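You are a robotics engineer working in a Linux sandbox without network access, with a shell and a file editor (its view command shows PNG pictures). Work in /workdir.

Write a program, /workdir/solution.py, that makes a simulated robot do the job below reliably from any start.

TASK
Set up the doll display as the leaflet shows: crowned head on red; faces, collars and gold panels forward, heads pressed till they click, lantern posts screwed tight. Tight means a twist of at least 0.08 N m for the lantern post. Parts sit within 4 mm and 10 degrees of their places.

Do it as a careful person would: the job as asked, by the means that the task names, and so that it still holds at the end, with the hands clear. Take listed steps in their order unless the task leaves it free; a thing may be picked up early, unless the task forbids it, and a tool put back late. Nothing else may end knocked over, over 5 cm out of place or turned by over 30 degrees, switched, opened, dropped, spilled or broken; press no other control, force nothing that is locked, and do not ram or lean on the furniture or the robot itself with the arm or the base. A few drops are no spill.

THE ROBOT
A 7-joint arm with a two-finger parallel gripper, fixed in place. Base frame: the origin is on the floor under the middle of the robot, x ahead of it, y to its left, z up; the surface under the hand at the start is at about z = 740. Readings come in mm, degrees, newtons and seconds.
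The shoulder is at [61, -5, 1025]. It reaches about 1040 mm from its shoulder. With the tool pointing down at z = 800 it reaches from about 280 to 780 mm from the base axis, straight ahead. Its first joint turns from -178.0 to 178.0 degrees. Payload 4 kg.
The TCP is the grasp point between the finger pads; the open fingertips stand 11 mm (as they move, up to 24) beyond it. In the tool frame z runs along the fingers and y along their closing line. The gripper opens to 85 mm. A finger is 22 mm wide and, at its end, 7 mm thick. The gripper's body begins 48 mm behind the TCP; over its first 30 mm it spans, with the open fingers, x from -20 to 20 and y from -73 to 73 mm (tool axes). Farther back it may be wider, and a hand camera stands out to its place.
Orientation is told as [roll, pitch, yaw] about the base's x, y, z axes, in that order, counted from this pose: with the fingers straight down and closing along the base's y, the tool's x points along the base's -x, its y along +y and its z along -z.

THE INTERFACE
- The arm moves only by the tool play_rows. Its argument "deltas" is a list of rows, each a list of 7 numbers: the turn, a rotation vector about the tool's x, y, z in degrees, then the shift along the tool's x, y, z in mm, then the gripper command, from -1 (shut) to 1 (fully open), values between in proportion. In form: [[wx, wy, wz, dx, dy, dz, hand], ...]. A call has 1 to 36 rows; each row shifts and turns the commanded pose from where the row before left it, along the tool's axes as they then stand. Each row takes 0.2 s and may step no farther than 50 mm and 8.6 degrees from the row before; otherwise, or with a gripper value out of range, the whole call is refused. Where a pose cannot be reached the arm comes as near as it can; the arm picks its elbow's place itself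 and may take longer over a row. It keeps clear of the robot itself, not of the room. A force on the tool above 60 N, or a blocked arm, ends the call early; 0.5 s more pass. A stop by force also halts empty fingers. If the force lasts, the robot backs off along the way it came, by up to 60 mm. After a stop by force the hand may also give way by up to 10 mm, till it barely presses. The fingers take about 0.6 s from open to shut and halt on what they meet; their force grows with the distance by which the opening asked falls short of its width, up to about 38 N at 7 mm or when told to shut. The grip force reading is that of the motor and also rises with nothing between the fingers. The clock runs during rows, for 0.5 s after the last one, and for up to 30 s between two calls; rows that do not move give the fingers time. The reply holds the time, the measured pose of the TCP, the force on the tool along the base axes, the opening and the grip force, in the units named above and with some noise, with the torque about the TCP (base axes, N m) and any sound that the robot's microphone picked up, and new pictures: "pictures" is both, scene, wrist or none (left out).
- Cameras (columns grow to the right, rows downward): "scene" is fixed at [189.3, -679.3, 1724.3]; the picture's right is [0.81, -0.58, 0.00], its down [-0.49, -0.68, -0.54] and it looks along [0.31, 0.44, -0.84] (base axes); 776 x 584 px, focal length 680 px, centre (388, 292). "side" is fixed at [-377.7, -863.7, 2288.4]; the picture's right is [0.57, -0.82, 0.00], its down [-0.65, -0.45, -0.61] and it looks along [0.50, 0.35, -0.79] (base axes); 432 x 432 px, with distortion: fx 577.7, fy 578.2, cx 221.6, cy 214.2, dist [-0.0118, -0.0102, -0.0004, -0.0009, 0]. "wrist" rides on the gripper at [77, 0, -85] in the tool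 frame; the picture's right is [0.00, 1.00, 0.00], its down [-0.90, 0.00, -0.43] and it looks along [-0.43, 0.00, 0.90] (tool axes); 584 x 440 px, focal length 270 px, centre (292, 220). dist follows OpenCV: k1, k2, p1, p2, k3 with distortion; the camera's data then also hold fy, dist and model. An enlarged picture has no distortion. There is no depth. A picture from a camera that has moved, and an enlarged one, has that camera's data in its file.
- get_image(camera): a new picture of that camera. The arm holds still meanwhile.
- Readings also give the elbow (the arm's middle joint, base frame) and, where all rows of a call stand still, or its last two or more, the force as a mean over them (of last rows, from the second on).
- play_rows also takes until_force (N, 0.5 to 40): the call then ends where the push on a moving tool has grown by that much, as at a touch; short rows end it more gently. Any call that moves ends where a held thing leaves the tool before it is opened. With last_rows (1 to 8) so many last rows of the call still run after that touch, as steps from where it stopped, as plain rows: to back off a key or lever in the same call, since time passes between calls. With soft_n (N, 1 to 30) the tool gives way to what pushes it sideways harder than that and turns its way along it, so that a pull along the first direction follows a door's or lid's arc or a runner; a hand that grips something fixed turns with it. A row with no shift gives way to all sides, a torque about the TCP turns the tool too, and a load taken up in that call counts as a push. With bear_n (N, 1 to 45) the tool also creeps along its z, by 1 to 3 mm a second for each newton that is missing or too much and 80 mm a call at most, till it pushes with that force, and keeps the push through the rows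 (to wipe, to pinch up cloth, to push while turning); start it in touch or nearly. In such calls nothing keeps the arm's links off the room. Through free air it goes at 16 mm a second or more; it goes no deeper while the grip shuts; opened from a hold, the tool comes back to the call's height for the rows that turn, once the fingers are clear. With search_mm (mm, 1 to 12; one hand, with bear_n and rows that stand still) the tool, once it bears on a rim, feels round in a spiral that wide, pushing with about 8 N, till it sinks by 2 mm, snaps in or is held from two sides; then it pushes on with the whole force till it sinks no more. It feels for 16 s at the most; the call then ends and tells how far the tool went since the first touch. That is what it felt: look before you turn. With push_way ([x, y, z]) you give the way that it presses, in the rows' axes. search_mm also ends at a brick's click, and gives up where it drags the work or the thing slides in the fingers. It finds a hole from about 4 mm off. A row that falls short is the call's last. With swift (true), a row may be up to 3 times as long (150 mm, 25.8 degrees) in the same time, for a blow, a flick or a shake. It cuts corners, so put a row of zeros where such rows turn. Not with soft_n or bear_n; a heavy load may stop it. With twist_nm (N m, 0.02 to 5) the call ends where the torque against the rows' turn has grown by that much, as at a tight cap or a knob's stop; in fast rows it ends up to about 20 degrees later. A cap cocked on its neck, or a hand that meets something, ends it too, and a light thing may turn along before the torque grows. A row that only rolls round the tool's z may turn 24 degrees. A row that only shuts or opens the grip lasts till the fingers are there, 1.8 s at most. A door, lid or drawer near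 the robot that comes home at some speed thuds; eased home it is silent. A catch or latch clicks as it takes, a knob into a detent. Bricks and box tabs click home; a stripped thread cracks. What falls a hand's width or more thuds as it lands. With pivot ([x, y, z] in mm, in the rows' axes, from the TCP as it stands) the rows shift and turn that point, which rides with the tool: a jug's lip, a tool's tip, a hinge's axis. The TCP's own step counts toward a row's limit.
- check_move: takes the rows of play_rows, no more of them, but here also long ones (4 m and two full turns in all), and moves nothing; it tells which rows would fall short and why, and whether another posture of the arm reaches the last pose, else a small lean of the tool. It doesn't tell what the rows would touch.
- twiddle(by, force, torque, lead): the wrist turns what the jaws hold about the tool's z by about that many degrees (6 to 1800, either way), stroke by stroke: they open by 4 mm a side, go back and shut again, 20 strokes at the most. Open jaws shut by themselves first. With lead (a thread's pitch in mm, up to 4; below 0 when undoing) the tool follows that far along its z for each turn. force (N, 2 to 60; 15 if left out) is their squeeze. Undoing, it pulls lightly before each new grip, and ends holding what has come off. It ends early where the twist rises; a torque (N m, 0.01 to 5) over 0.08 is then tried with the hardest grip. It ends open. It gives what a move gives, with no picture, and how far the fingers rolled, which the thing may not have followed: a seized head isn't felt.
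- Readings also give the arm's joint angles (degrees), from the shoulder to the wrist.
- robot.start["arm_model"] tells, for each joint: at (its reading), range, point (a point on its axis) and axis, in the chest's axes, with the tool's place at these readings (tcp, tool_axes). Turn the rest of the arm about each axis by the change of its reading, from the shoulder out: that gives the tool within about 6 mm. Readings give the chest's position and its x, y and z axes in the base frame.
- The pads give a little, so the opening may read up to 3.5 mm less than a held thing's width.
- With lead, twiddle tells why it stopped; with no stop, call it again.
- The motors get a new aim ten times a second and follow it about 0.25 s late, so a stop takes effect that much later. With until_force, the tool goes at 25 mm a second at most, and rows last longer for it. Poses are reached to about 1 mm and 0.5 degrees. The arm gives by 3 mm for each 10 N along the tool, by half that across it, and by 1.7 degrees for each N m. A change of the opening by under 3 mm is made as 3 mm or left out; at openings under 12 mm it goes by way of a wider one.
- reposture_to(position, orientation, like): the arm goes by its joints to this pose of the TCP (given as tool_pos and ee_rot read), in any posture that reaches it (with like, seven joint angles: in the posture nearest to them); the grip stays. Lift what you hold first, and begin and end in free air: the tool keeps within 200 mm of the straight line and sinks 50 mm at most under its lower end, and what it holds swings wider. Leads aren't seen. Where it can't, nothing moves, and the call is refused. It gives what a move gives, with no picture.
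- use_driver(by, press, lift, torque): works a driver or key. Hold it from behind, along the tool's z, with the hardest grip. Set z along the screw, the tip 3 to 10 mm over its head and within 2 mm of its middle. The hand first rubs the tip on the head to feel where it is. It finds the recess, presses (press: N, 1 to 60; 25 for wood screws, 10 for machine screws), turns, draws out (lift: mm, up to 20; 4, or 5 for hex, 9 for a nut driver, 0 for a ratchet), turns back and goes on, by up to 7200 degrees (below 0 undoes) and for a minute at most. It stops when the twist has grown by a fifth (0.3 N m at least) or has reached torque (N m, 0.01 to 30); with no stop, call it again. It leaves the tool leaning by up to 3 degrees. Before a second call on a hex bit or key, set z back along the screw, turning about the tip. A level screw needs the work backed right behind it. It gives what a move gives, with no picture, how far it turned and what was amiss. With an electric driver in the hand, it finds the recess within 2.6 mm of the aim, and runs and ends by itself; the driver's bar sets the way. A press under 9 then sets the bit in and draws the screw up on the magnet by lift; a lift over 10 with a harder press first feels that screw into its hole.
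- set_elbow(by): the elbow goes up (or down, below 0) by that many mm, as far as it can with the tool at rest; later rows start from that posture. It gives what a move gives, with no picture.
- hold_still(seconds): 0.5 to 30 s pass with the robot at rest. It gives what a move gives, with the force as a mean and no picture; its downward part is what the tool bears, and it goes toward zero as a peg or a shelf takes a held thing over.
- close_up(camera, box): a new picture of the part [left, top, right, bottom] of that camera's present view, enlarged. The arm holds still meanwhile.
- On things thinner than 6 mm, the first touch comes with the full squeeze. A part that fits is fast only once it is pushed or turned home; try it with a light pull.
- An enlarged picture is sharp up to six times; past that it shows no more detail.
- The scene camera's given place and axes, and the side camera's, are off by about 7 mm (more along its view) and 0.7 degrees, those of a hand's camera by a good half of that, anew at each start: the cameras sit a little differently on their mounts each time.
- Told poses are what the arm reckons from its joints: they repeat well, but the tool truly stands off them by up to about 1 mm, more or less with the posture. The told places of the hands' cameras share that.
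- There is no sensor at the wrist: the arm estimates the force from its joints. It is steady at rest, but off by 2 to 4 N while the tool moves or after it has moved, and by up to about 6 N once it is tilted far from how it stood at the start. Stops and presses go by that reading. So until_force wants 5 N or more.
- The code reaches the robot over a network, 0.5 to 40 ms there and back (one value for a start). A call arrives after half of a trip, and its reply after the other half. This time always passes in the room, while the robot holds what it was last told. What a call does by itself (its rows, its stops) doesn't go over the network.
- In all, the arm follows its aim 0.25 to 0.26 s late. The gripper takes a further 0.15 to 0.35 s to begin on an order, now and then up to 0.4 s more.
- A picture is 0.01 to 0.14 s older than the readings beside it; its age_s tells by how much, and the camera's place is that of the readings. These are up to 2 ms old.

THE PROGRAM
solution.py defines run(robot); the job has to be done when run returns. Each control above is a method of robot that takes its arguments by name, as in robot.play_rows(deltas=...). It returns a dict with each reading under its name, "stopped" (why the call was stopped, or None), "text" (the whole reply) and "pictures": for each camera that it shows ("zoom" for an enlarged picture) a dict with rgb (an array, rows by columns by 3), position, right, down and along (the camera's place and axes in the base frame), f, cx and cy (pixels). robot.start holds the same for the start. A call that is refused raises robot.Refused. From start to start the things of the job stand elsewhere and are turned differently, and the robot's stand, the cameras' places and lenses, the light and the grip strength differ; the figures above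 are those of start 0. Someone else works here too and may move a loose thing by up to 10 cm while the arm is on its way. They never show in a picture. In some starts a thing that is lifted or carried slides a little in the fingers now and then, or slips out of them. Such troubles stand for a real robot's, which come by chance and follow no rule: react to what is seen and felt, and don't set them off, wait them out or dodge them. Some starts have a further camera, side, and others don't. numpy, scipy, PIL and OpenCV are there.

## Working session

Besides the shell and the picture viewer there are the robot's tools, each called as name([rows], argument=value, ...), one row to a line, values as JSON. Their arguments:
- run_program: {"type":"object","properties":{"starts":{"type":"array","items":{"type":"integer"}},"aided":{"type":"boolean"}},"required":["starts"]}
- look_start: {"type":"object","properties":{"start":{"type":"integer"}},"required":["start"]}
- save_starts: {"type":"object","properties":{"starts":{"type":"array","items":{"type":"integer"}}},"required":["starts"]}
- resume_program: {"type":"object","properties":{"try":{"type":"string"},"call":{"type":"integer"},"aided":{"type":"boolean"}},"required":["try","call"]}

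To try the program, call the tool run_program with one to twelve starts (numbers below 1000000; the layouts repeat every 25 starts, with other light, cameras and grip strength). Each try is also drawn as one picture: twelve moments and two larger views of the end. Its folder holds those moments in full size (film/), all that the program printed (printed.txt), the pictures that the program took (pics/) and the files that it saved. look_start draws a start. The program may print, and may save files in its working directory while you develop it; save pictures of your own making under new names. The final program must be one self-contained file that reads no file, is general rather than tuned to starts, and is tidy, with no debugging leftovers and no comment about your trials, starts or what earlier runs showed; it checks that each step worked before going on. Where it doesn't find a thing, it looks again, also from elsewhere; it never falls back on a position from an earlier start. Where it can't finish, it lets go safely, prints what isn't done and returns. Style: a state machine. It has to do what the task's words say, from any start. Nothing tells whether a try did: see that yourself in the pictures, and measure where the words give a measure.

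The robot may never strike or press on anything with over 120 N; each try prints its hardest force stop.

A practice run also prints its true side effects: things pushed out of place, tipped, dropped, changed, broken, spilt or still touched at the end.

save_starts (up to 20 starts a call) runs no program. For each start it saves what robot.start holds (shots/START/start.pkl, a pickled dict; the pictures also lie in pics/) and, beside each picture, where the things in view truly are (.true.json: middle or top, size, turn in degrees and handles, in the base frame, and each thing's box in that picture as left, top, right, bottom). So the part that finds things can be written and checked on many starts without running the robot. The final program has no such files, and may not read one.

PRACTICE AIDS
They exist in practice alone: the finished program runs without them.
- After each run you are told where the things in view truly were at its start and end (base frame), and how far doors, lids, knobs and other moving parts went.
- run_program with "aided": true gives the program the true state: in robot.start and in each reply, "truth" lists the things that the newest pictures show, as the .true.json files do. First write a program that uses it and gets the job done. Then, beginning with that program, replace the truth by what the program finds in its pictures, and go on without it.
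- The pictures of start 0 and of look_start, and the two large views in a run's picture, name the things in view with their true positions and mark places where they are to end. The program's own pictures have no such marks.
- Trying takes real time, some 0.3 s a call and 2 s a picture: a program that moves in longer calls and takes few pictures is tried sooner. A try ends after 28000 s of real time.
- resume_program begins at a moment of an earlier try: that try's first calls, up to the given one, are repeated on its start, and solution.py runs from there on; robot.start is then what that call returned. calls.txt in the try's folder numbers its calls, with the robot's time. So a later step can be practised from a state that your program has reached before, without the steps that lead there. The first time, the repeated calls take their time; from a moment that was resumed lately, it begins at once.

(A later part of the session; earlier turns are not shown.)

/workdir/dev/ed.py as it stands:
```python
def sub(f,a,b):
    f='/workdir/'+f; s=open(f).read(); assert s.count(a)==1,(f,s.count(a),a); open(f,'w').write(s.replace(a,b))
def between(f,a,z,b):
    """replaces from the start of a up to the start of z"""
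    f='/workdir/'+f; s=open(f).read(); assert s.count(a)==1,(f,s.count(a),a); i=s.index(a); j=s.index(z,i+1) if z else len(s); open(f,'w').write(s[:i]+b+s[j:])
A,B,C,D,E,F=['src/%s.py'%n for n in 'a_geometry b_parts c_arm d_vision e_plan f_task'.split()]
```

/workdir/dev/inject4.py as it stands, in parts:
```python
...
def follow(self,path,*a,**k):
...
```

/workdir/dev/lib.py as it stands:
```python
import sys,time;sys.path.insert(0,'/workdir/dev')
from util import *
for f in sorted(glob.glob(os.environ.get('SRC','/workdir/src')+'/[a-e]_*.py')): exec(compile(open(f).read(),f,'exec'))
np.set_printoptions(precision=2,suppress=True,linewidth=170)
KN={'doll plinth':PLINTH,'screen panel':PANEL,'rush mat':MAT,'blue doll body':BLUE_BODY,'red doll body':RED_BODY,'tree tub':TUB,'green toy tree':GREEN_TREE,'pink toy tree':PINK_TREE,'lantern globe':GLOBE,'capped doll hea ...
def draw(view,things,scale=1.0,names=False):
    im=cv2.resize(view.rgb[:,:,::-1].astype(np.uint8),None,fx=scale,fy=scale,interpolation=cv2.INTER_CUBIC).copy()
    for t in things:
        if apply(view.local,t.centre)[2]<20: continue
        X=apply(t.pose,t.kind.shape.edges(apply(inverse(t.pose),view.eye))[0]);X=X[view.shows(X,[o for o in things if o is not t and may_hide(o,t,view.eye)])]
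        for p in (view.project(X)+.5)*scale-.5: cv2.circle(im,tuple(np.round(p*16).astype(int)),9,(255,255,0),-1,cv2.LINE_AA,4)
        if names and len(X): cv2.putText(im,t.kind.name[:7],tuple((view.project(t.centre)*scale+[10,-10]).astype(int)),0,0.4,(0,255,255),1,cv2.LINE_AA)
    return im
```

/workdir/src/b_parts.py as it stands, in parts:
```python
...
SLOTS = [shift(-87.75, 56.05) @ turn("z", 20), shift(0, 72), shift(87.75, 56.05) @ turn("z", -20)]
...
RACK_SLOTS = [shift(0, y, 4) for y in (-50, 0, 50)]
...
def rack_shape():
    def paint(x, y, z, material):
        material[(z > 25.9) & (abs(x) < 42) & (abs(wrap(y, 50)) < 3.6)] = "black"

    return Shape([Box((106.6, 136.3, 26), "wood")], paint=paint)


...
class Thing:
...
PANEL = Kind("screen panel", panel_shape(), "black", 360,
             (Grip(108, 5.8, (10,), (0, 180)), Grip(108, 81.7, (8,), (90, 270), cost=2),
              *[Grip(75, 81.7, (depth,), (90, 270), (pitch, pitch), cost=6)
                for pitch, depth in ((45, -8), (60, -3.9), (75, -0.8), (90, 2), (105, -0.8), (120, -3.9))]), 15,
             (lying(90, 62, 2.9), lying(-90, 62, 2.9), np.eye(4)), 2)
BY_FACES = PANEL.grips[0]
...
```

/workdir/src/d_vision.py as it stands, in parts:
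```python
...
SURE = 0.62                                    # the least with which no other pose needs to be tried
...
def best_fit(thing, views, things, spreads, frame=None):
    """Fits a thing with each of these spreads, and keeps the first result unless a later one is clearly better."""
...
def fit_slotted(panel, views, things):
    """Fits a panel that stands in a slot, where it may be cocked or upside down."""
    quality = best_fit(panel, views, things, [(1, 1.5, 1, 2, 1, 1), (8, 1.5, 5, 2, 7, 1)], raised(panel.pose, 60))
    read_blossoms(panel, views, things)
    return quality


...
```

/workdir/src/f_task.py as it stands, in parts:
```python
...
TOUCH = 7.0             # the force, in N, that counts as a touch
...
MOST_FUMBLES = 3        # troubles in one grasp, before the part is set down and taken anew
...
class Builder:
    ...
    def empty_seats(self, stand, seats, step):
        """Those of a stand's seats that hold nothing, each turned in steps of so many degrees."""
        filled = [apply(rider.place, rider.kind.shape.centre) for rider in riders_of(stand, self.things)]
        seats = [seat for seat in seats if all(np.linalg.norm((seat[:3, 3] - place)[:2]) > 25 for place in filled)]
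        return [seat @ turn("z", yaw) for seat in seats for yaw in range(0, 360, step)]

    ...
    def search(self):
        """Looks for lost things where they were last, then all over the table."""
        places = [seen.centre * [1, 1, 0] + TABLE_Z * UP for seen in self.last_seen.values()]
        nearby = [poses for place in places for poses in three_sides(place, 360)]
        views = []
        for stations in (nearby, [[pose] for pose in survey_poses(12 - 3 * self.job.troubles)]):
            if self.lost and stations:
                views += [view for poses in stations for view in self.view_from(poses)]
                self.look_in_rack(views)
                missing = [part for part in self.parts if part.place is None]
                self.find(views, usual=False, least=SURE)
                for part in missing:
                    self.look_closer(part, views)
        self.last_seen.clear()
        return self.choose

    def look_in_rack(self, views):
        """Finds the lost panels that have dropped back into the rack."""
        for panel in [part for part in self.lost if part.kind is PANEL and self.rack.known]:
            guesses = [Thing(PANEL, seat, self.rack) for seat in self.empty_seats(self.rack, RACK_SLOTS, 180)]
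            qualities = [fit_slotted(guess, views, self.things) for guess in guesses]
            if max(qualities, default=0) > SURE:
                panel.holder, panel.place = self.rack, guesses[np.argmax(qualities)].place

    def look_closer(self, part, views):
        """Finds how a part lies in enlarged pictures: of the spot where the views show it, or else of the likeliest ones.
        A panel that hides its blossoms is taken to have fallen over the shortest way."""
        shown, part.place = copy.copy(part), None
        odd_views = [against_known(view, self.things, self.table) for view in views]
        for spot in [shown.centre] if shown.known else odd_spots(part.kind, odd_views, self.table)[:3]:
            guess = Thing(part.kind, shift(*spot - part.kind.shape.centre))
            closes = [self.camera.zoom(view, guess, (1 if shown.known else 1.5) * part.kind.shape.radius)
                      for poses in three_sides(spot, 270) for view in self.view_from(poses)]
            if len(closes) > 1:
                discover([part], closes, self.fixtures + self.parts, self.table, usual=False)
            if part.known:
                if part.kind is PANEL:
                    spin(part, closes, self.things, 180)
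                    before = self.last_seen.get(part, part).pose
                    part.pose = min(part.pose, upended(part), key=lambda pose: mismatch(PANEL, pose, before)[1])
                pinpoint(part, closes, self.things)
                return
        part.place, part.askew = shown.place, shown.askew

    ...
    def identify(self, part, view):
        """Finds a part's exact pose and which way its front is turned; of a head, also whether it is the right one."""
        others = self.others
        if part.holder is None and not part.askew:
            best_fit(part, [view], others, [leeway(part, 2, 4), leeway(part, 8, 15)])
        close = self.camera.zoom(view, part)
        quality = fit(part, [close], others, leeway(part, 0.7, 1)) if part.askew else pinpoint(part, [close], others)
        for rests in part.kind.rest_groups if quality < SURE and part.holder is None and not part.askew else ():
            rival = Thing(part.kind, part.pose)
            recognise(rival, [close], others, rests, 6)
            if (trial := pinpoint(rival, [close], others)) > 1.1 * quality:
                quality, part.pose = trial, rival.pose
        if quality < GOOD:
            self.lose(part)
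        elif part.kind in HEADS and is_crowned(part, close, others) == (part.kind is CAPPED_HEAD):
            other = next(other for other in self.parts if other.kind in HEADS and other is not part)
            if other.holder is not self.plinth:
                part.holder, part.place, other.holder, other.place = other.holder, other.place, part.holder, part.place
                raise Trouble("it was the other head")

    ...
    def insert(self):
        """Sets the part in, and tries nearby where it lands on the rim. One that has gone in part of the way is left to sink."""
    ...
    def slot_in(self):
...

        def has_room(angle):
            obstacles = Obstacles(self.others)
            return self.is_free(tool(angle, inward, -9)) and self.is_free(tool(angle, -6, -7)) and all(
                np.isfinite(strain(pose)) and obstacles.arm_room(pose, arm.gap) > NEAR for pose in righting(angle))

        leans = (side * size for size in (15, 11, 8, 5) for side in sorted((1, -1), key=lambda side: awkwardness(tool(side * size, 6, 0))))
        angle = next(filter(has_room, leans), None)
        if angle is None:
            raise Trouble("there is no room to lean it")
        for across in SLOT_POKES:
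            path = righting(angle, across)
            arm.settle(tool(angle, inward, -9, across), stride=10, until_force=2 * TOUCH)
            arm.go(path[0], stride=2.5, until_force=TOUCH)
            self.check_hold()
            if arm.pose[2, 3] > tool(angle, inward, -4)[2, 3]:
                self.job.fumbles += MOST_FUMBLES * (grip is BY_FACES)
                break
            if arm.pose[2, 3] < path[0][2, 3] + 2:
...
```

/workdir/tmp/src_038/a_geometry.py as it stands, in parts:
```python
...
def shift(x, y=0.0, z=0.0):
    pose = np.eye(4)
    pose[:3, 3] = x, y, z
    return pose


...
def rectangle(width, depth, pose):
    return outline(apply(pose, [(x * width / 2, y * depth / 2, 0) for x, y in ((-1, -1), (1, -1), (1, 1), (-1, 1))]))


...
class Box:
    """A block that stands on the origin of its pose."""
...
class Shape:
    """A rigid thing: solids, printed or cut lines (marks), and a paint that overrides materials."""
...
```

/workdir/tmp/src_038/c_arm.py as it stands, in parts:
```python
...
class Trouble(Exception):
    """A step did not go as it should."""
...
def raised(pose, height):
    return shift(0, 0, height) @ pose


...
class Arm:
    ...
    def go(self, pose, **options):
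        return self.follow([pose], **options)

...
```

```bash
cd /workdir; sed -n 302,318p src/f_task.py; cat src/d_vision.py | sed -n 300,635p
```

```text
            self.lose(part)
        raise Trouble("there is no room to grasp it")

    def drag(self):
        """Sets the fingertips on a flat panel that cannot be grasped where it lies, and draws it over the table."""
        arm, panel, gap = self.arm, self.job.part, 30
        self.job.troubles += 1
        way = dragging(panel, gap, self.others, self.table)
        self.travel(raised(way[0], 15), gap)
        if not arm.go(raised(way[0], -6), stride=2.5, until_force=TOUCH):
            arm.follow(raised(way[1:], arm.aim[2, 3] - way[0, 2, 3]), stride=10, sweep=4)
            panel.pose = way[-1] @ inverse(way[0]) @ panel.pose
        self.lose(panel)
        arm.go(raised(arm.aim, APPROACH), stride=20)
        return self.search

    def approach(self):

def fit_held(part, view, things, grip):
    """Fits a part that is in the fingers, where it may have slid or swung, or been drawn into the palm."""
    def frame():
        return shift(*apply(part.pose, (0, 0, grip.height)) - view.tool[:3, 3]) @ view.tool

    start, pivot, results = part.pose, frame(), [(0.0, 0.0, part.pose)]
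    tight, near, wide = (0.25,) * 6, (1.5, 0.7, 1.5, 2, 3, 2), (3, 0.7, 3, 2, 7, 2)
    slides = ((0, 12), (0, -12), (5, 0), (10, 0), (5, 25), (5, -25), (16, 0))
    moves = [raised(pivot @ turn("y", swung), -sunk) for sunk, swung in slides] + [pivot @ shift(0, 0, -30)]
    for guess, spreads in [(pivot, [tight]), (pivot, [near])] + [(move, [wide, near]) for move in moves]:
        part.pose = guess @ inverse(pivot) @ start
        for spread in spreads:
            quality = fit(part, [view], things, spread, frame())
        moved = np.linalg.norm((frame() - pivot)[:3, 3]) / 2, mismatch(part.kind, part.pose, start)[1] / 4
        odds = (1 + 0.4 * np.exp(-np.dot(moved, moved))) * coverage(part, view) ** 0.7
        for sight in sights(part, [view], things, 1):
            results.append((odds * quality * sight.snugness(part.pose), quality, part.pose))
    _, quality, part.pose = max(results, key=lambda result: result[0])
    return quality


def spin(thing, views, things, step=5):
    """Turns a thing about its own axis to where its colours agree best."""
    poses = np.array([thing.pose @ turn("z", angle) for angle in range(0, 360, step)])
    patches = Patches(thing, riders_of(thing, things), 6000)
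    agreed, weight = sum(patches.agreement(poses, view) for view in views)
    thing.pose = poses[np.argmax(agreed / (weight + 1e-6))]


def read_face(head, view, things):
    """Turns a head about its own axis, by a little, to where its eyes and hairline agree best with a view."""
    angles, heights = np.reshape(np.meshgrid(np.arange(-90, 91), (16.2, 16.5, 16.8, 19)), (2, -1))
    points = apply(head.pose, around(np.sqrt(14.7 ** 2 - (heights - 15.8) ** 2), angles, heights))
    facing = np.sum(unit(points - apply(head.pose, (0, 0, 15.8))) * unit(view.eye - points), axis=1)
    weights = np.maximum(facing - 0.3, 0) * view.shows(points, [thing for thing in things if thing is not head])
    levels = view.rgb.mean(axis=2).ravel()[view.cells(points)]
    if weights.any():
        dark, light = np.percentile(levels[weights > 0], (5, 95))
        turns = np.array(sorted(np.arange(-15, 15.1, 0.5), key=abs))
        aside = np.abs(angles - turns[:, None])
        skin = np.minimum(62 - aside, np.where(heights < 18, np.abs(aside - 24) - 9, np.inf)).clip(-1, 1)
        if light > 2 * dark:
            head.pose = head.pose @ turn("z", turns[np.argmax(skin @ (weights * (levels - (dark + light) / 2)))])


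def read_blossoms(panel, views, things):
    """Turns a panel end for end, if the views show its blossoms on what is taken for its lower half."""
    petals = np.vstack([circle(3, shift(x, -3.2, z) @ turn("x", 90))[0] for x, z in BLOSSOMS])
    others, votes = [thing for thing in things if thing is not panel], []
    for view in views:
        for sign, pose in ((1, panel.pose), (-1, upended(panel))):
            points = apply(pose, petals)
            shown = view.shows(points, others) & (unit(points - view.eye) @ pose[:3, 1] > 0.2)
            yellow = view.colours[..., 2].ravel()[view.cells(points[shown])] > 0.45
            votes += list(np.where(yellow, -sign, sign))
    if sum(votes) < -0.3 * max(len(votes), len(petals)):
        panel.pose = upended(panel)


def fit_slotted(panel, views, things):
    """Fits a panel that stands in a slot, where it may be cocked or upside down."""
    quality = best_fit(panel, views, things, [(1, 1.5, 1, 2, 1, 1), (8, 1.5, 5, 2, 7, 1)], raised(panel.pose, 60))
    read_blossoms(panel, views, things)
    return quality


def pinpoint(part, views, things):
    """Fits a part that rests near its present pose, but may be turned anyhow about its own axis."""
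    end_on = part.kind in HEADS and all(angle_between(view.eye - part.centre, part.pose[:3, 2]) < 45 for view in views)
    for _ in range(2 if part.kind in BODIES + HEADS else 0):
        if not end_on:
            spin(part, views, things)
        fit(part, views, things, leeway(part, 1.5, 5))
    quality = fit(part, views, things, leeway(part, 1, 3))
    if part.kind is PANEL:
        read_blossoms(part, views, things)
    return quality


def is_crowned(head, view, things):
    """Whether a head wears the crown; None if its top does not show."""
    patches, gold = Patches(Thing(CROWNED_HEAD, head.pose), [], 6000, view, things), MATERIALS.index("gold")
    ratings = view.ratings[gold, view.cells(patches.points[patches.materials == gold], head.pose)]
    return ratings.mean() > 33 if len(ratings) > 15 else None


def is_gone(thing, view, things):
    """Whether a view shows that a thing is no longer in its place."""
    return any(sight.patches.share > 0.4 and sight.scale > 0.55 and sight.merit(thing.pose[None], 2.0).sum() < 0.35
               for sight in sights(thing, [view], things, 1))


def free_frame(thing):
    """An upright frame at the point about which a thing turns; its x runs along the axis of one that lies."""
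    pivot = apply(thing.pose, (0, 0, thing.kind.grips[-1].height)) if thing.kind.grips else thing.centre
    return shift(*pivot) @ turn("z", heading(thing.pose[:3, 2 if 30 < lean(thing.pose) < 150 else 0]))


def leeway(thing, shift_by, turn_by):
    """The spread for fitting a thing that rests on something."""
    if thing.askew:
        return (shift_by,) * 3 + (turn_by,) * 3
    if 30 < lean(thing.pose) < 150:
        rolls = thing.kind.period == 360 and thing.kind is not PANEL
        return shift_by, shift_by, 0.5, 2 * turn_by * rolls, 1.0 + 0.5 * turn_by * rolls, turn_by
    return shift_by, shift_by, 0, 0, 0, turn_by * (thing.kind.period > 0)


def ground(points, things):
    """The height of the flat top that lies under each point."""
    heights = np.full(np.shape(points)[:-1], TABLE_Z)
    for thing in things:
        if thing.kind in (PLINTH, BLOCK):
            above = (np.abs(apply(inverse(thing.pose), points)[..., :2]) < thing.kind.shape.bounds[1, :2]).all(axis=-1)
            heights = np.where(above, thing.pose[2, 3] + (20 if thing.kind is BLOCK else 0), heights)
    return heights


def recognise(thing, views, things, rests, reach):
    """Fits a thing that is near its present place and turned anyhow: in one of these ways of resting, or askew if there is none.
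    Tells the fit's quality, and how much of the thing's colours it accounts for."""
    kind, middle, thing.askew = thing.kind, apply(thing.pose, thing.kind.patch), not rests
    rough, fine = (Patches(thing, riders_of(thing, things), count) for count in (300, 2000))
    best_views = by_sight(thing, views)[:3]
    frames, freedom = np.array(rests or [np.eye(4)]) @ shift(*kind.patch), np.array([1, 1, 0, 0, 0, 1]) | thing.askew
    others, hull = [other for other in things if other is not thing], kind.shape.hull - kind.patch
    middle[2] = middle[2] if thing.askew else ground(middle, others)
    frames[:, :3, 3] = middle + frames[:, :3, 3] * UP * (1 - freedom[2])
    stages = [(1, 360)] + [(0.5, 35), (0.3, 25), (0.1, 10), (0.03, 360), (0.03, 360)] * thing.askew + [(0.25, 16), (0.12, 8)]

    def agreement(patches, poses):
        agreed, weight = sum(patches.agreement(poses, view) for view in best_views)
        return agreed / (weight + 0.1 * weight.max() + 1e-6)

    for stage, (share, angle) in enumerate(stages):
        steps = RANDOM.normal(size=(3000 if angle > 20 else 1500, 6)) * np.repeat((share * reach, angle), 3) * freedom
        steps[:150] *= stage == 0
        frames = nudged(np.resize(frames, (len(steps), 4, 4)), steps)
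        if thing.askew:
            corners = hull @ frames[:, :3, :3].transpose(0, 2, 1) + frames[:, None, :3, 3]
            frames[:, 2, 3] += np.maximum(ground(corners, others) - corners[..., 2] - 2, 0).max(axis=1)
        merit = agreement(rough, frames @ shift(*-kind.patch))
        frames, merit = (column[np.argsort(-merit)[:150]] for column in (frames, merit))
    tried, results = [], [(0.0, 0.0, thing.pose)]
    for pose in frames[merit > max(0.25, 0.85 * merit[0])] @ shift(*-kind.patch):
        if len(tried) < 4 and all(mismatch(kind, pose, other)[1] > 40 for other in tried):
            thing.pose = pose
            tried.append(pose)
            quality = fit(thing, views, things, leeway(thing, 2 + kind.shape.radius / 16, 10))
            results.append((quality, max(agreement(fine, thing.pose[None])[0], 0), thing.pose))
    quality, share, thing.pose = max(results, key=lambda result: result[0] * result[1])
    if kind in REVERSIBLE and lean(thing.pose) > 95:
        thing.pose = upended(thing)
    return quality, share


def floor_plan(height):
    """A grid of points over all that the arm reaches."""
    x, y = np.mgrid[-200:1100:CELL, -1000:1000:CELL]
    return np.stack([x, y, 0 * x + TABLE_Z + height], axis=-1)


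def table_outline(views):
    """The corners of the table's top, as far as the views show it; the things on it may part it into several bare pieces."""
    grid, sums = floor_plan(0), 0
    for view in views:
        cells = view.cells(grid.reshape(-1, 3)).reshape(grid.shape[:2])
        sums += view.open[cells] * (view.ratings[0, cells] - 50.0)
    labels, _ = ndimage.label(ndimage.binary_opening(sums > 25, iterations=4))
    large = np.bincount(labels[labels > 0], minlength=1) > (120 / CELL) ** 2
    return cv2.convexHull(grid[large[labels], :2].astype(np.float32))


def table_top(table):
    """Which points of the floor plan lie within the table's outline."""
    grid = floor_plan(0)
    return cv2.fillConvexPoly(np.zeros(grid.shape[:2]), ((table[:, 0] - grid[0, 0, :2]) / CELL)[:, ::-1].astype(np.int32), 1) > 0


def inset(table, point):
    """How far a point lies within the table's outline."""
    return cv2.pointPolygonTest(table, (float(point[0]), float(point[1])), True)


def explained(view, things):
    """For each pixel, from 0 to 1, how surely it shows the table or one of these things."""
    clouds = [apply(thing.pose, thing.kind.shape.hull) for thing in things if thing.kind is not PLINTH]
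    known = view.ratings[0] / 100
    for pose in [thing.pose for thing in things if thing.kind is PLINTH]:
        felt = view.covered([apply(pose, rectangle(302, 162, np.eye(4))[0])])
        known = np.where(felt, view.ratings[MATERIALS.index("felt")] / 70, known + view.covered([apply(pose, PLINTH.shape.hull)]))
        clouds += [apply(pose, solid.surface(8.0)[0][:, :3]) for solid in PLINTH.shape.solids[1:]]
    return np.clip(known + view.covered(clouds), 0, 1)


def spots(kind, views, things, table):
    """Places where a patch of a kind's colour stands apart and is none of the known things, the best first."""
    grid = floor_plan(0)
    grid[..., 2] = ground(grid, things) + apply(kind.rests[0], kind.patch)[2] + 5
    sums = np.zeros((3, grid.size // 3))
    for view in views:
        cells = view.cells(grid.reshape(-1, 3))
        shown = view.open[cells]
        cells = cells[shown]
        known = explained(view, things)[cells]
        patch = np.maximum(view.ratings[MATERIALS.index(kind.colour), cells] / 100, 0) * (1 - known)
        sums[:, shown] += [patch, known, np.ones(len(known))]
    patch, known = (sums[:2] / np.maximum(sums[2], 1)).reshape(2, *grid.shape[:2])
    patch, known = patch * table_top(table), np.maximum(known, ~table_top(table))
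    span = int(min(kind.shape.radius + 20, 130) / CELL)
    response = ndimage.gaussian_filter(patch, kind.patch_radius / CELL / 2) * (0.05 + ndimage.uniform_filter(known, 2 * span) ** 2)
    peaks = (response == ndimage.maximum_filter(response, span)) & (response > 0.01)
    return grid[peaks][np.argsort(-response[peaks])]


def against_known(view, things, table):
    """A copy of a view in which each pixel is rated by how much better a material explains it than what is known to be there.
    It also holds how far away that is."""
    top = floor_plan(0)[table_top(table)]
    clouds = [(top, np.zeros(len(top)), CELL * view.scale(view.eye * [1, 1, 0] + TABLE_Z * UP))]
    for thing in things:
        points, _, _, names = thing.kind.shape.surface(2.0)
        materials = [MATERIALS.index(name) if name != "any" else len(MATERIALS) for name in names]
        clouds.append((apply(thing.pose, points), materials, 2 * min(view.scale(thing.centre), 8)))
    nearest = np.full(len(view.open), 100 * 5000 + len(MATERIALS) + 1, np.float32)
    for points, materials, spacing in clouds:
        layer = np.full_like(nearest, np.inf)
        np.minimum.at(layer, view.cells(points), 100 * np.linalg.norm(points - view.eye, axis=1).round() + materials)
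        size = 1 + 2 * int(np.ceil(spacing / 2))
        layer = cv2.erode(np.where(view.inside, layer, np.inf).reshape(view.rgb.shape[:2]), np.ones((size, size)))
        nearest = np.minimum(nearest, layer.ravel())
    other = copy.copy(view)
    other.depths, materials = np.divmod(nearest.astype(int), 100)
    expected = np.vstack([view.ratings, [[50], [100]] * view.open])[materials, np.arange(len(materials))]
    other.ratings = np.maximum(view.ratings - np.maximum(expected, 0), -50).astype(np.int8)
    return other


def odd_spots(kind, views, table):
    """Places at any height where views, rated against what is known, agree in showing a kind's colours; the best first."""
    grid = np.array([floor_plan(height) for height in np.arange(2, 90, CELL)])
    top, sums = np.broadcast_to(table_top(table), grid.shape[:-1]), 0
    for view in views:
        cells = view.cells(grid[top])
        shown = view.open[cells] & (np.linalg.norm(grid[top] - view.eye, axis=1) < view.depths[cells])
        sums += np.array([shown * view.ratings[palette(kind)].max(axis=0)[cells] / 100, shown])
    response = np.zeros(top.shape)
    response[top] = np.maximum(sums[0], 0) / (sums[1] + 1)
    response = ndimage.gaussian_filter(response, min(kind.patch_radius / 2, 7) / CELL, mode="constant")
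    peaks = (response == ndimage.maximum_filter(response, int(2 * kind.shape.radius / CELL))) & (response > 0.05)
    return grid[peaks][np.argsort(-response[peaks])]


def overlap(thing, things):
    """The share of a thing's surface that lies within other things."""
    points = apply(thing.pose, thing.kind.shape.surface(4.0)[0][::3])
    points = (points + thing.centre) / 2
    return np.mean(np.any([solid.contains(apply(inverse(other.pose), points))
                           for other in things for solid in other.kind.shape.solids] + [points[:, 2] < TABLE_Z], axis=0))


def discover(lost, views, things, table, usual=True, least=GOOD):
    """Looks for those of the things whose places are unknown, and places the ones that it finds.
    Unless they are sought as they usually lie, parts may lie anyhow."""
    options, known = [], present(things)
    odd_views = [against_known(view, known, table) for view in views if not usual and lost[0].kind.grips]
    for kind, thing in {thing.kind: thing for thing in lost}.items():
        count = sum(other.kind is kind for other in lost)
        places = list(spots(kind, views, known, table)[:count + 4])
        odd = list(odd_spots(kind, odd_views, table)[:count + 2]) if odd_views else []
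        places += [spot for spot in odd if all(np.linalg.norm((spot - place)[:2]) > 12 for place in places)]
        trials = [(spot, rests, odds) for spot in places for rests, odds in zip(kind.rest_groups, (1,) if usual else (1, 0.95))]
        for spot, rests, odds in trials + [(spot, (), 0.9) for spot in odd]:
            thing.place = shift(*spot - kind.patch)
            quality, share = recognise(thing, odd_views or views, present(things), rests, 5 + kind.patch_radius / 3)
            options.append((odds * quality, share if odd_views else 1, Thing(kind, thing.place, askew=thing.askew)))
            thing.place = None
    for quality, _, found in sorted(options, key=lambda option: -option[0] * option[1]):
        thing = next((thing for thing in lost if thing.kind is found.kind and not thing.known), None)
        shown = usual or sum(framed(found, view) > 0.6 for view in views) >= 2
        if thing and shown and quality > least and overlap(found, present(things)) < 0.2:
            thing.place, thing.askew = found.place, found.askew


def present(things):
    return [thing for thing in things if thing.known]


def calibrate(plinth, views, least):
    """The camera's true mount on the hand and the plinth's pose, from at least so many views of the plinth."""
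    matches = []
    for view in views:
        seen = Thing(PLINTH, plinth.pose)
        if fit(seen, [view], [], (5, 5, 5, 0.4, 0.4, 1)) > FAIR:
            sight = Sight(seen, view, [])
            if sight.patches.share > 0.35:
                matches.append((view, *sight.match(seen.pose, 1.5)))
    if len(matches) < least:
        raise Trouble("the plinth did not show well enough to calibrate the camera")

    def model(x):
        return CAMERA @ motion(x[:6]), nudged(plinth.pose, [*x[6:8], 0, 0, 0, x[8]])

    def misses(x):
        mount, pose = model(x)
        rows = [np.sum((pixels - view.project(points, inverse(view.tool @ mount) @ pose)) * normals, axis=1)
                for view, points, pixels, normals in matches]
        return np.concatenate(rows + [x / [1, 1, 1, 0.1, 0.1, 0.1, 9, 9, 9]])

    x = least_squares(misses, np.zeros(9), loss="soft_l1").x
    return model(x)


class Camera:
    """The camera on the hand."""

    def __init__(self, arm):
        self.arm, self.mount, self.tone = arm, CAMERA, np.full(3, 128.0)

    def wide(self, things):
        view = View(self.arm.picture(), self.arm.pose, self.arm.gap, self.mount)
        tone = view.table_tone(things)
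        self.tone = self.tone if tone is None else tone
        view.set_tone(self.tone)
        return view

    def zoom(self, wide, thing, margin=8):
        """An enlarged view of a thing, from where the wide one was taken."""
        pixels, size = wide.project(apply(thing.pose, thing.kind.shape.hull)), np.array(wide.rgb.shape[1::-1])
        extent = size * np.clip(np.max((np.ptp(pixels, axis=0) + 2 * margin * wide.scale(thing.centre)) / size), 1 / 6, 1)
        corner = np.clip((pixels.min(axis=0) + pixels.max(axis=0) - extent) / 2, 0, size - extent)
        left, top, right, bottom = box = np.r_[corner, corner + extent].astype(int).tolist()
        view = View(self.arm.picture(box), self.arm.pose, self.arm.gap, self.mount)
        view.set_tone(wide.tone * view.rgb.mean() / wide.rgb[top:bottom, left:right].mean())
        return view
```

```bash
cd /workdir; cat > /tmp/e.py <<'EOF'
import sys; sys.path.insert(0,'dev')
from ed import *
sub(F,'''        if not arm.go(raised(way[0], -6), stride=2.5, until_force=TOUCH):
            arm.follow(raised(way[1:], arm.aim[2, 3] - way[0, 2, 3]), stride=10, sweep=4)
''','''        if not arm.go(raised(way[0], -10), stride=2.5, until_force=TOUCH):
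            arm.follow(raised(way, arm.aim[2, 3] - way[0, 2, 3] - 2.5), stride=10, sweep=4)
''')
between(F,'    def look_in_rack(self, views):','    def look_closer(','''    def look_in_slots(self, views):
        """Finds the lost panels that have dropped into a slot; they are likelier to face its front."""
        stands = [(stand, seats) for stand, seats in ((self.rack, RACK_SLOTS), (self.plinth, SLOTS)) if stand.known]
        for panel in [part for part in self.lost if part.kind is PANEL]:
            guesses = [Thing(PANEL, seat, stand) for stand, seats in stands for seat in self.empty_seats(stand, seats, 180)]
            qualities = [(1 if guess.place[1, 1] > 0 else 0.9) * fit_slotted(guess, views, self.things) for guess in guesses]
            if max(qualities, default=0) > SURE:
                panel.holder, panel.place = guesses[np.argmax(qualities)].holder, guesses[np.argmax(qualities)].place

''')
sub(F,'self.look_in_rack(views)','self.look_in_slots(views)')
sub(F,'''        if part.holder is None and not part.askew:
            best_fit(''','''        if part.holder is None and not part.askew and self.transfer.grip is not BY_FACES:
            best_fit(''')
sub(F,'''        if angle is None:
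            raise Trouble("there is no room to lean it")''','''        if angle is None:
            self.job.fumbles += MOST_FUMBLES
            raise Trouble("there is no room to lean it")''')
sub(B,'''    return Shape([Box((106.6, 136.3, 26), "wood")], paint=paint)''','''    return Shape([Box((106.6, 136.3, 26), "wood")], [rectangle(83, 7, raised(slot, 22)) for slot in RACK_SLOTS], paint)''')
EOF
python /tmp/e.py; grep -n "def raised" -B1 -A3 src/*.py; grep -n "look_in_rack" dev/*.py; sed -n 1,300p src/d_vision.py
```

```text
src/c_arm.py-23-
src/c_arm.py:24:def raised(pose, height):
src/c_arm.py-25-    return shift(0, 0, height) @ pose
src/c_arm.py-26-
src/c_arm.py-27-


# ---------------------------------------------------------------------------- seeing
# A colour is told against the table's: log brightness, log red over green, log green over blue.

COLOUR_AXES = np.array([[1 / 3, 1, 0], [1 / 3, -1, 1], [1 / 3, 0, -1]], np.float32)
COLOURS = {                                    # mean and spread
    "table": ((-0.05, 0.0, 0.01), (0.2, 0.035, 0.04)),
    "white": ((0.25, 0.06, 0.11), (0.22, 0.045, 0.055)),
    "black": ((-1.3, 0.03, 0.04), (0.42, 0.1, 0.08)),
    "wood": ((-0.1, 0.24, 0.36), (0.3, 0.09, 0.09)),
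    "gold": ((-0.2, 0.22, 0.6), (0.45, 0.1, 0.22)),
    "gilt": ((-0.25, 0.2, 0.8), (0.3, 0.07, 0.13)),
    "felt": ((-0.74, 0.98, 0.0), (0.25, 0.17, 0.06)),
    "rush": ((-0.32, -0.03, 0.45), (0.22, 0.04, 0.08)),
    "red": ((-0.8, 1.1, 0.12), (0.45, 0.45, 0.15)),
    "blue": ((-0.7, -0.28, -0.45), (0.4, 0.17, 0.2)),
    "green": ((-0.7, -0.42, 0.5), (0.32, 0.2, 0.14)),
    "pink": ((0.0, 0.46, -0.05), (0.27, 0.13, 0.06)),
    "bark": ((-1.0, 0.22, 0.15), (0.35, 0.1, 0.1)),
}
MATERIALS = list(COLOURS)
FAIR = 0.3                                     # the least quality of a fit that confirms a thing
GOOD = 0.42                                    # the least with which a thing is newly found
SURE = 0.62                                    # the least with which no other pose needs to be tried
CELL = 4.0
RANDOM = np.random.default_rng(0)


def likeness(colours, material):
    """From 0 to 1, how well colours (three planes) go with a material."""
    distance = sum(((plane - mean) / spread) ** 2 for plane, mean, spread in zip(colours, *COLOURS[material]))
    return 1 / (1 + (distance / 6) ** 2)


def palette(kind):
    """The numbers of a kind's materials."""
    return [MATERIALS.index(name) for name in set(kind.shape.surface(4.0)[3]) - {"any"}]


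class View:
    """A picture of the hand camera, with the pose of the tool and the opening of the fingers."""

    def __init__(self, picture, tool, gap, mount):
        self.rgb = cv2.GaussianBlur(picture["rgb"].astype(np.float32), (0, 0), 0.7)
        self.focal, self.centre = picture["f"], np.array([picture["cx"], picture["cy"]]) - 0.5
        self.tool, self.grains = tool, {}
        self.set_mount(mount)
        boxes = hand_boxes(gap)[:4]
        boxes[0, 0, 1], boxes[2, 0, 2], boxes[3, 1, 2] = gap / 2 - 1.4, -50, -48
        self.fingers = [Box(high - low, "black", shift(*(low + high)[:2] / 2 * [1, side], low[2]))
                        for low, high in boxes for side in (-1, 1)]
        self.inside = np.pad(np.ones(np.subtract(self.rgb.shape[:2], 6), bool), 3).ravel()
        self.open = self.inside & ~self.covered([apply(tool @ box.pose, box.corners) for box in self.fingers])

    def set_mount(self, mount):
        self.pose = self.tool @ mount
        self.local, self.eye = inverse(self.pose), self.pose[:3, 3]

    def project(self, points, local=None):
        seen = apply(self.local if local is None else local, points)
        return self.centre + self.focal * seen[..., :2] / np.maximum(seen[..., 2:], 1)

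    def scale(self, point):
        """Pixels for each mm at a point."""
        return self.focal / np.linalg.norm(point - self.eye)

    def covered(self, clouds):
        """The pixels within the hulls of these clouds of points."""
        mask = np.zeros(self.rgb.shape[:2], np.uint8)
        for cloud in clouds:
            cv2.fillConvexPoly(mask, cv2.convexHull(self.project(cloud).clip(-9000, 9000).astype(np.int32)), 1)
        return mask.ravel() > 0

    def cells(self, points, poses=np.eye(4)):
        """The pixels, counted row by row, of points at one pose or at many; on the border if they are outside."""
        frames = (self.local @ poses)[..., :3, :].astype(np.float32)
        seen = frames.reshape(-1, 4) @ np.c_[points, np.ones(len(points))].T.astype(np.float32)
        x, y, z = np.moveaxis(seen.reshape(frames.shape[:-1] + (len(points),)), -2, 0)
        scale, (rows, columns) = np.float32(self.focal) / np.maximum(z, 1), self.rgb.shape[:2]
        u, v = (self.centre + 0.5).astype(np.float32)
        return (y * scale + v).clip(0, rows - 1).astype(np.int32) * columns + (x * scale + u).clip(0, columns - 1).astype(np.int32)

    def shows(self, points, things):
        """Which points are in the picture and hidden neither by the fingers nor by these things."""
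        shown = self.inside[self.cells(points)]
        for solids, pose in [(self.fingers, self.tool)] + [(thing.kind.shape.solids, thing.pose) for thing in things]:
            local = inverse(pose)
            shown[shown] = ~hidden(solids, apply(local, points[shown]), apply(local, self.eye))
        return shown

    def table_tone(self, things=()):
        """The colour of the table in this picture, if enough of it shows."""
        x, y = np.mgrid[-900:900:7.0, -900:900:7.0].reshape(2, -1)
        near = (np.hypot(x, y) > 250) & (np.hypot(x, y) < 900)
        cells = self.cells(np.c_[x + SHOULDER[0], y, 0 * x + TABLE_Z][near])
        bare = self.open & ~self.covered([apply(thing.pose, thing.kind.shape.hull) for thing in things])
        tones = self.rgb.reshape(-1, 3)[cells[bare[cells]]]
        grey = (np.ptp(np.log(tones + 8), axis=1) < 0.35) & (tones.mean(axis=1) > 50)
        return np.median(tones[grey], axis=0) if grey.sum() > max(40, 0.15 * len(tones)) else None

    def set_tone(self, tone):
        """Given the table's colour, rates each pixel, in per cent, as each material."""
        self.tone = tone
        self.colours = np.log((self.rgb / tone.astype(np.float32) + 0.06) / 1.06) @ COLOUR_AXES
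        planes = self.colours.reshape(-1, 3).T.copy()
        self.ratings = np.array([100 * likeness(planes, material) for material in MATERIALS]).astype(np.int8)
        self.ratings[1:] -= self.ratings[0] // 2

    def grain(self, blur):
        """For each pixel, the direction across the edges near it (as a doubled angle) and how clear it is."""
        blur = 2.0 ** round(np.log2(np.clip(blur, 1, 16)))
        if blur not in self.grains:
            levels = cv2.GaussianBlur(self.colours * np.float32([1, 0.7, 0.7]), (0, 0), 0.5 * blur)
            dy, dx = (blur * np.gradient(levels, axis=k) for k in (0, 1))
            xx, yy, xy = (cv2.GaussianBlur(np.einsum("ijk,ijk->ij", a, b), (0, 0), 0.7 * blur).ravel()
                          for a, b in ((dx, dx), (dy, dy), (dx, dy)))
            self.grains[blur] = self.inside * (xx - yy + 2j * xy) / (xx + yy + 0.06 ** 2)
        return self.grains[blur]

    def normals(self, points, tangents):
        along = unit(self.project(points + 0.1 * tangents) - self.project(points))
        return np.c_[-along[:, 1], along[:, 0]]

    def find_edges(self, points, tangents, reach):
        """Looks across the edges of a model for those of the picture, up to so many pixels away.
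        Gives which were found, their pixels and their normals."""
        pixels, normals = self.project(points), self.normals(points, tangents)
        offsets = np.arange(-np.ceil(reach) - 1.5, np.ceil(reach) + 1.6, 0.5)
        profiles = 0
        for side in (-1.5, 0, 1.5):
            grid = (pixels + side * normals[:, ::-1] * [1, -1])[:, None] + offsets[:, None] * normals[:, None]
            profiles += cv2.remap(self.rgb, *np.moveaxis(grid, -1, 0).astype(np.float32), cv2.INTER_CUBIC) / 3
        slopes = np.linalg.norm(profiles[:, 2:] - profiles[:, :-2], axis=-1)
        left, middle, right, offsets = slopes[:, :-2], slopes[:, 1:-1], slopes[:, 2:], offsets[2:-2]
        merit = (middle >= left) * (middle > right) * (middle > 4) * middle * np.exp(-(offsets / reach) ** 2)
        best = np.arange(len(points)), merit.argmax(axis=1)
        curvature = np.minimum(left - 2 * middle + right, -1e-6)[best]
        offset = offsets[best[1]] + 0.25 * (left - right)[best] / curvature
        return (merit[best] > 0) & (abs(offset) < reach), pixels + offset[:, None] * normals, normals


class Patches:
    """Spots of known colour on a thing and on what it holds, in its frame."""

    def __init__(self, thing, riders, count, view=None, others=()):
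        """There are about so many of them. Given a view, only those that show in it are kept."""
        spacing = 2.0 ** np.clip(np.round(np.log2(2.2 * thing.kind.shape.radius / np.sqrt(count))), 0, 4)
        rows, materials = [], []
        for member, place in [(thing, np.eye(4))] + [(rider, rider.place) for rider in riders]:
            points, normals, areas, names = member.kind.shape.surface(spacing)
            rows.append(np.c_[apply(place, points), normals @ place[:3, :3].T, areas])
            materials += list(names)
        rows, keep = np.vstack(rows), np.array(materials) != "any"
        keep &= RANDOM.random(len(rows)) < count / len(rows)
        if view is not None:
            points = apply(thing.pose, rows[:, :3])
            facing = np.sum(rows[:, 3:6] @ thing.pose[:3, :3].T * unit(view.eye - points), axis=1)
            keep &= facing > 0.2
            total = rows[keep, 6] @ facing[keep]
            keep[keep] = view.shows(points[keep], [thing, *riders, *others])
            self.share = rows[keep, 6] @ facing[keep] / (total + 1e-6)
        self.points, self.normals, self.areas = (rows[keep, k].astype(np.float32) for k in (np.s_[:3], np.s_[3:6], 6))
        self.materials = np.array([MATERIALS.index(name) for name in np.array(materials)[keep]], int)
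        self.sighted, self.plain = view is not None, thing.kind.plain

    def agreement(self, poses, view):
        """For each pose, the sum of how well the colours agree, and the sum of the weights."""
        eyes = np.einsum("nji,nj->ni", poses[:, :3, :3], view.eye - poses[:, :3, 3]).astype(np.float32)
        facing = (eyes @ self.normals.T - np.sum(self.points * self.normals, axis=1)) / np.linalg.norm(eyes, axis=1)[:, None]
        cells = view.cells(self.points, poses)
        weights = np.maximum(facing - 0.15, 0) * (view.inside if self.sighted else view.open)[cells]
        return np.array([weights * view.ratings[self.materials, cells] @ self.areas / 100 / self.plain, weights @ self.areas])


class Sight:
    """What a view should show of a thing near its present pose."""

    def __init__(self, thing, view, things):
        others = [other for other in things if other is not thing and may_hide(other, thing, view.eye)]
        riders = riders_of(thing, things) if thing.kind is RACK else []
        self.view, self.patches = view, Patches(thing, riders, 1500, view, others)
        lines = []
        for member in [thing] + riders:
            points, tangents = member.kind.shape.edges(apply(inverse(member.pose), view.eye))
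            shown = view.shows(apply(member.pose, points), [other for other in [thing] + others if other is not member])
            place = inverse(thing.pose) @ member.pose
            lines.append((apply(place, points[shown]), tangents[shown] @ place[:3, :3].T))
        self.points, self.tangents = (np.vstack(column) for column in zip(*lines))
        self.scale, self.turned = view.scale(thing.centre), self.tangents @ thing.pose[:3, :3].T
        self.across = (view.normals(apply(thing.pose, self.points), self.turned) @ [1, -1j]) ** 2
        self.extent = len(np.unique(view.project(apply(thing.pose, self.points)) // (2.5 * self.scale), axis=0))
        self.weight = self.patches.agreement(thing.pose[None], view)[1] + 1e-6

    def merit(self, poses, blur):
        """For each pose, how well the colours and how well the edges (blurred by so many mm) agree.
        A pose in which less of the thing shows gains nothing by that."""
        agreed, weight = self.patches.agreement(poses, self.view)
        step = len(self.points) // 250 + 1
        edges = np.real(self.view.grain(blur * self.scale)[self.view.cells(self.points[::step], poses)] * self.across[::step])
        return np.array([(agreed + 0.4 * (self.weight - weight)) / self.weight, edges.mean(axis=1)])

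    def match(self, pose, reach):
        """The model's points that have an edge in the picture, with its pixels and normals."""
        found, pixels, normals = self.view.find_edges(apply(pose, self.points), self.turned, reach)
        return self.points[found], pixels[found], normals[found]

    def snugness(self, pose):
        """How much of the model's edges lies right on edges of the picture."""
        points, pixels, normals = self.match(pose, max(2.0, 0.4 * self.scale))
        misses = np.sum((pixels - self.view.project(apply(pose, points))) * normals, axis=1) / max(0.5, 0.12 * self.scale)
        return np.sum(1 / (1 + misses ** 2)) / len(self.points) * np.sqrt(self.extent)


def riders_of(thing, things):
    return [other for other in things if other.holder is thing]


def may_hide(other, thing, eye):
    a, b = other.centre - eye, thing.centre - eye
    widths = [np.degrees(np.arcsin(min(1, t.kind.shape.radius / np.linalg.norm(ray)))) for t, ray in ((other, a), (thing, b))]
    return angle_between(a, b) < sum(widths) or max(widths) == 90


def framed(thing, view):
    """The share of a thing's outline that lies within a view."""
    return np.mean(view.open[view.cells(thing.kind.shape.hull, thing.pose)])


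def by_sight(thing, views):
    """The views, with those first that show a thing whole and large."""
    return sorted(views, key=lambda view: framed(thing, view) ** 2 * view.scale(thing.centre), reverse=True)


def sights(thing, views, things, most):
    seen = [Sight(thing, view, things) for view in by_sight(thing, views)[:most + 1]]
    seen = [sight for sight in seen if sight.patches.share > (0.02 if thing.kind is PLINTH else 0.15) and len(sight.points) > 12]
    return sorted(seen, key=lambda sight: -sight.patches.share * sight.scale)[:most]


def fit(thing, views, things, spread, frame=None, most=3):
    """Moves a thing to where its model agrees best with the views, and tells how well, from 0 to 1.
    spread tells how far off it may be along and about the axes of the frame."""
    frame = free_frame(thing) if frame is None else frame
    spread, rest = np.array(spread) + 1e-4, inverse(frame) @ thing.pose
    radius = thing.kind.shape.radius

    def at(steps):
        return frame @ motion(steps) @ rest

    step, scatter, extents = np.zeros(6), np.diag(spread ** 2), []
    for stage in range(3):
        seen = sights(thing, views, things, most)
        if not seen:
            return 0.0
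        extents.append(np.mean([sight.extent for sight in seen]))
        weights = np.array([sight.patches.share for sight in seen])
        weights /= weights.sum()
        blur = max(0.3, 0.4 * max(*spread[:3], np.radians(max(spread[3:])) * radius / 2) / 4 ** stage)
        for _ in range(5 * (stage < 2)):
            steps = step + RANDOM.normal(size=(90, 6)) @ np.linalg.cholesky(scatter).T
            merit = sum(w * sight.merit(at(steps), blur).sum(axis=0) for w, sight in zip(weights, seen))
            best = steps[np.argsort(0.01 * np.sum((steps / spread) ** 2, axis=1) - merit)[:12]]
            step, scatter = best.mean(axis=0), 0.3 * scatter + 0.9 * np.cov(best.T)
        thing.pose = at(step)
    for reach in (1.0, 0.7, 0.5, 0.4):
        information, pull = np.diag(spread ** -2), -step / spread ** 2
        poses = at(step + np.vstack([np.zeros(6), 0.01 * np.eye(6)]))
        for sight in seen:
            span = reach * max(3.5, 1.5 * sight.scale)
            points, pixels, normals = sight.match(poses[0], span)
            misses = np.array([np.sum((pixels - sight.view.project(apply(pose, points))) * normals, axis=1) for pose in poses])
            slopes = (misses[0] - misses[1:]) / 0.01
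            trust = 1 / (1 + (3 * misses[0] / span) ** 2) ** 2 / span ** 2
            information += slopes * trust @ slopes.T
            pull += slopes * trust @ misses[0]
        step = step + np.linalg.solve(information, pull)
    thing.pose = at(step)
    merit = sum(w * sight.merit(thing.pose[None], 0.4)[:, 0] for w, sight in zip(weights, seen))
    return np.sqrt(np.prod(np.maximum(merit, 0)) * min(1, extents[-1] / extents[0]))


def best_fit(thing, views, things, spreads, frame=None):
    """Fits a thing with each of these spreads, and keeps the first result unless a later one is clearly better."""
    start, quality, pose = thing.pose, 0.0, thing.pose
    for spread in spreads:
        thing.pose = start
        trial = fit(thing, views, things, spread, frame)
        if trial > 1.08 * quality:
            quality, pose = trial, thing.pose
    thing.pose = pose
    return quality


def coverage(thing, view):
    """How many pixels of a thing's colours lie within its outline."""
    within = view.covered([apply(thing.pose, thing.kind.shape.hull)]) & view.open
    return np.maximum(view.ratings[palette(thing.kind)][:, within].max(axis=0), 0).sum() / 100
```

```bash
cd /workdir; python - <<'EOF'
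import sys; sys.path.insert(0,'dev')
from ed import *
sub(B,'[rectangle(83, 7, raised(slot, 22)) for slot in RACK_SLOTS]','[rectangle(83, 7, slot @ shift(0, 0, 22)) for slot in RACK_SLOTS]')
EOF
cat dev/t_rack.py; cat dev/t_survey.py; cat dev/show.py; cat dev/setup.py 2>/dev/null | head -40
```

```text
from show import *
for ns in ((486,489,492),(478+2,),(603,606,609)):
    try: V=[load_view('038_start238',n,False) for n in ns]
    except Exception as e: print(e);continue
    T=V[-1][1];V=[v for v,_ in V];rack=T[1];known=[t for t in present(T) if t.kind is not PANEL or t.holder is T[0]]
    for seat in RACK_SLOTS:
        p=Thing(PANEL,seat,rack);q=best_fit(p,V,known,[(1,1.5,1,2,1,1),(8,1.5,5,2,7,1)],raised(rack.pose@seat,60));print(ns,seat[1,3],'q %.2f'%q,difference(p.place,seat))
# slots
v,T=load_view('038_start238',489,False);rack=T[1]
v2,T2=load_view('038_start238',609,False)
for v,rack in ((v,rack),(v2,T2[1])):
  for y0 in (-50,0,50):
    ys=np.arange(-8,8.1,1.0);pts=apply(rack.pose,np.c_[0*ys,ys+y0,0*ys+26]);print(y0,(v.rgb.mean(axis=2).ravel()[v.cells(pts)]).astype(int))
    xs=np.r_[-47:-38,39:48.];pts=apply(rack.pose,np.c_[xs,0*xs+y0,0*xs+26]);print('   x',(v.rgb.mean(axis=2).ravel()[v.cells(pts)]).astype(int))
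"""t_survey.py RUN.. : redo the survey's finding of parts on recorded views, compare with the poses that the run later confirmed"""
import os;os.environ['OMP_NUM_THREADS']=os.environ['OPENBLAS_NUM_THREADS']='1'
from show import *
for run in sys.argv[1:]:
    d='/workdir/runs/%s/v/'%run;fs=sorted(os.listdir(d));first=min(int(f[5:9]) for f in fs if f.startswith('state'))
    S=pickle.load(open(d+'state%04d.pkl'%first,'rb'));V=[load_view(run,int(f[:4]),False)[0] for f in fs if f[:4].isdigit() and int(f[:4])<=min(first,36)]
    for v in V: v.set_mount(S['mount'])
    old=[Thing(KINDS[k],p) for k,p,h in S['world']];T=[Thing(t.kind) for t in old];T[0].place=old[0].place
    for t,o,(k,p,h) in zip(T,old,S['world']):
        if h is not None: t.holder,t.place,o.holder=T[h],p,old[h]
    t0=time.process_time();rank=lambda t:1 if not t.kind.grips else 2+(t.kind.colour=='black')
    for _ in range(2):
        for o,g in itertools.groupby(sorted([t for t in T if t.place is None],key=rank),key=rank): discover(list(g),V,T,S['table'],True)
    bad=[]
    for t in T:
        if t.holder: continue
        if not t.known: bad.append('lost '+t.kind.name);continue
        m=min((mismatch(t.kind,t.pose,o.pose) for o in old if o.kind is t.kind and o.known),default=(99,99))
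        if m[0]>3 or m[1]>20: bad.append('%s %.0f/%.0f'%(t.kind.name,*m))
    print(run,'cpu %.0f'%(time.process_time()-t0),bad,flush=True)
"""show.py RUN cols scale n1 n2 ... : views with the model drawn over them (fitted poses where recorded)"""
from lib import *
KINDS={k.name:k for k in list(globals().values()) if isinstance(k,Kind)}
class FakeArm:
    def __init__(s,pose): s.pose=pose
def load_view(run,n,fitted=True):
    D=pickle.load(open('/workdir/runs/%s/v/%04d.pkl'%(run,n),'rb'));p=D['pic']
    v=View(dict(rgb=cv2.imdecode(p['jpg'],1),f=p['f'],cx=p['cx'],cy=p['cy']),D['pose'],D['gap'],D['mount']);v.set_tone(D['tone']);v.id=n;v.gap=D['gap']
    T=[Thing(KINDS[k],place) for k,place,h in D['world']];arm=FakeArm(D['pose'])
    for t,(k,place,h) in zip(T,D['world']): t.holder=None if h is None else arm if h=='arm' else T[h]
    v.fitted=[]
    f='/workdir/runs/%s/v/fits.pkl'%run
    if fitted and os.path.exists(f):
        for i,name,before,after in pickle.load(open(f,'rb')):
            if i==n:
                c=[t for t in T if t.known and t.kind.name==name]
                if c:
                    t=min(c,key=lambda t:np.linalg.norm(t.pose[:3,3]-before[:3,3]));t.pose=after;v.fitted.append(t)
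    return v,T
def tile(ims,cols):
    h=max(i.shape[0] for i in ims);w=max(i.shape[1] for i in ims);rows=-(-len(ims)//cols)
    S=np.zeros((rows*h,cols*w,3),np.uint8)
    for k,i in enumerate(ims): S[k//cols*h:k//cols*h+i.shape[0],k%cols*w:k%cols*w+i.shape[1]]=i
    return S
if __name__=='__main__':
    cols,scale=int(sys.argv[2]),float(sys.argv[3]);ims=[];run=sys.argv[1]
    for a in sys.argv[4:]:
        if '_start' in a: run=a;continue
        raw=a.endswith('r');n=int(a.rstrip('r'))
        v,T=load_view(run,n);im=draw(v,[] if raw else present(T),scale)
        cv2.putText(im,run[4:]+' '+str(n),(5,16),0,0.55,(0,255,255),1,cv2.LINE_AA);ims.append(im)
    cv2.imwrite('/tmp/s.png',tile(ims,cols))
exec(open('/workdir/dev/lib.py').read())
KIND={k.name:k for k in list(globals().values()) if isinstance(k,Kind)}
def setup(i):
    L=pickle.load(open(f'/workdir/runs/018_start{i}/log.pkl','rb'));W,mount=pickle.load(open(f'/workdir/tmp/w{i}.pkl','rb'))
    views=[View(l['pic'],l['pose'],l['gap'],mount) for l in L]
    tones=[v.table_tone() for v in views];med=np.median([t for t in tones if t is not None],0)
    for v,t in zip(views,tones): v.set_tone(med if t is None else t)
    return views,[Thing(KIND[n],p) for n,p in W]
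```

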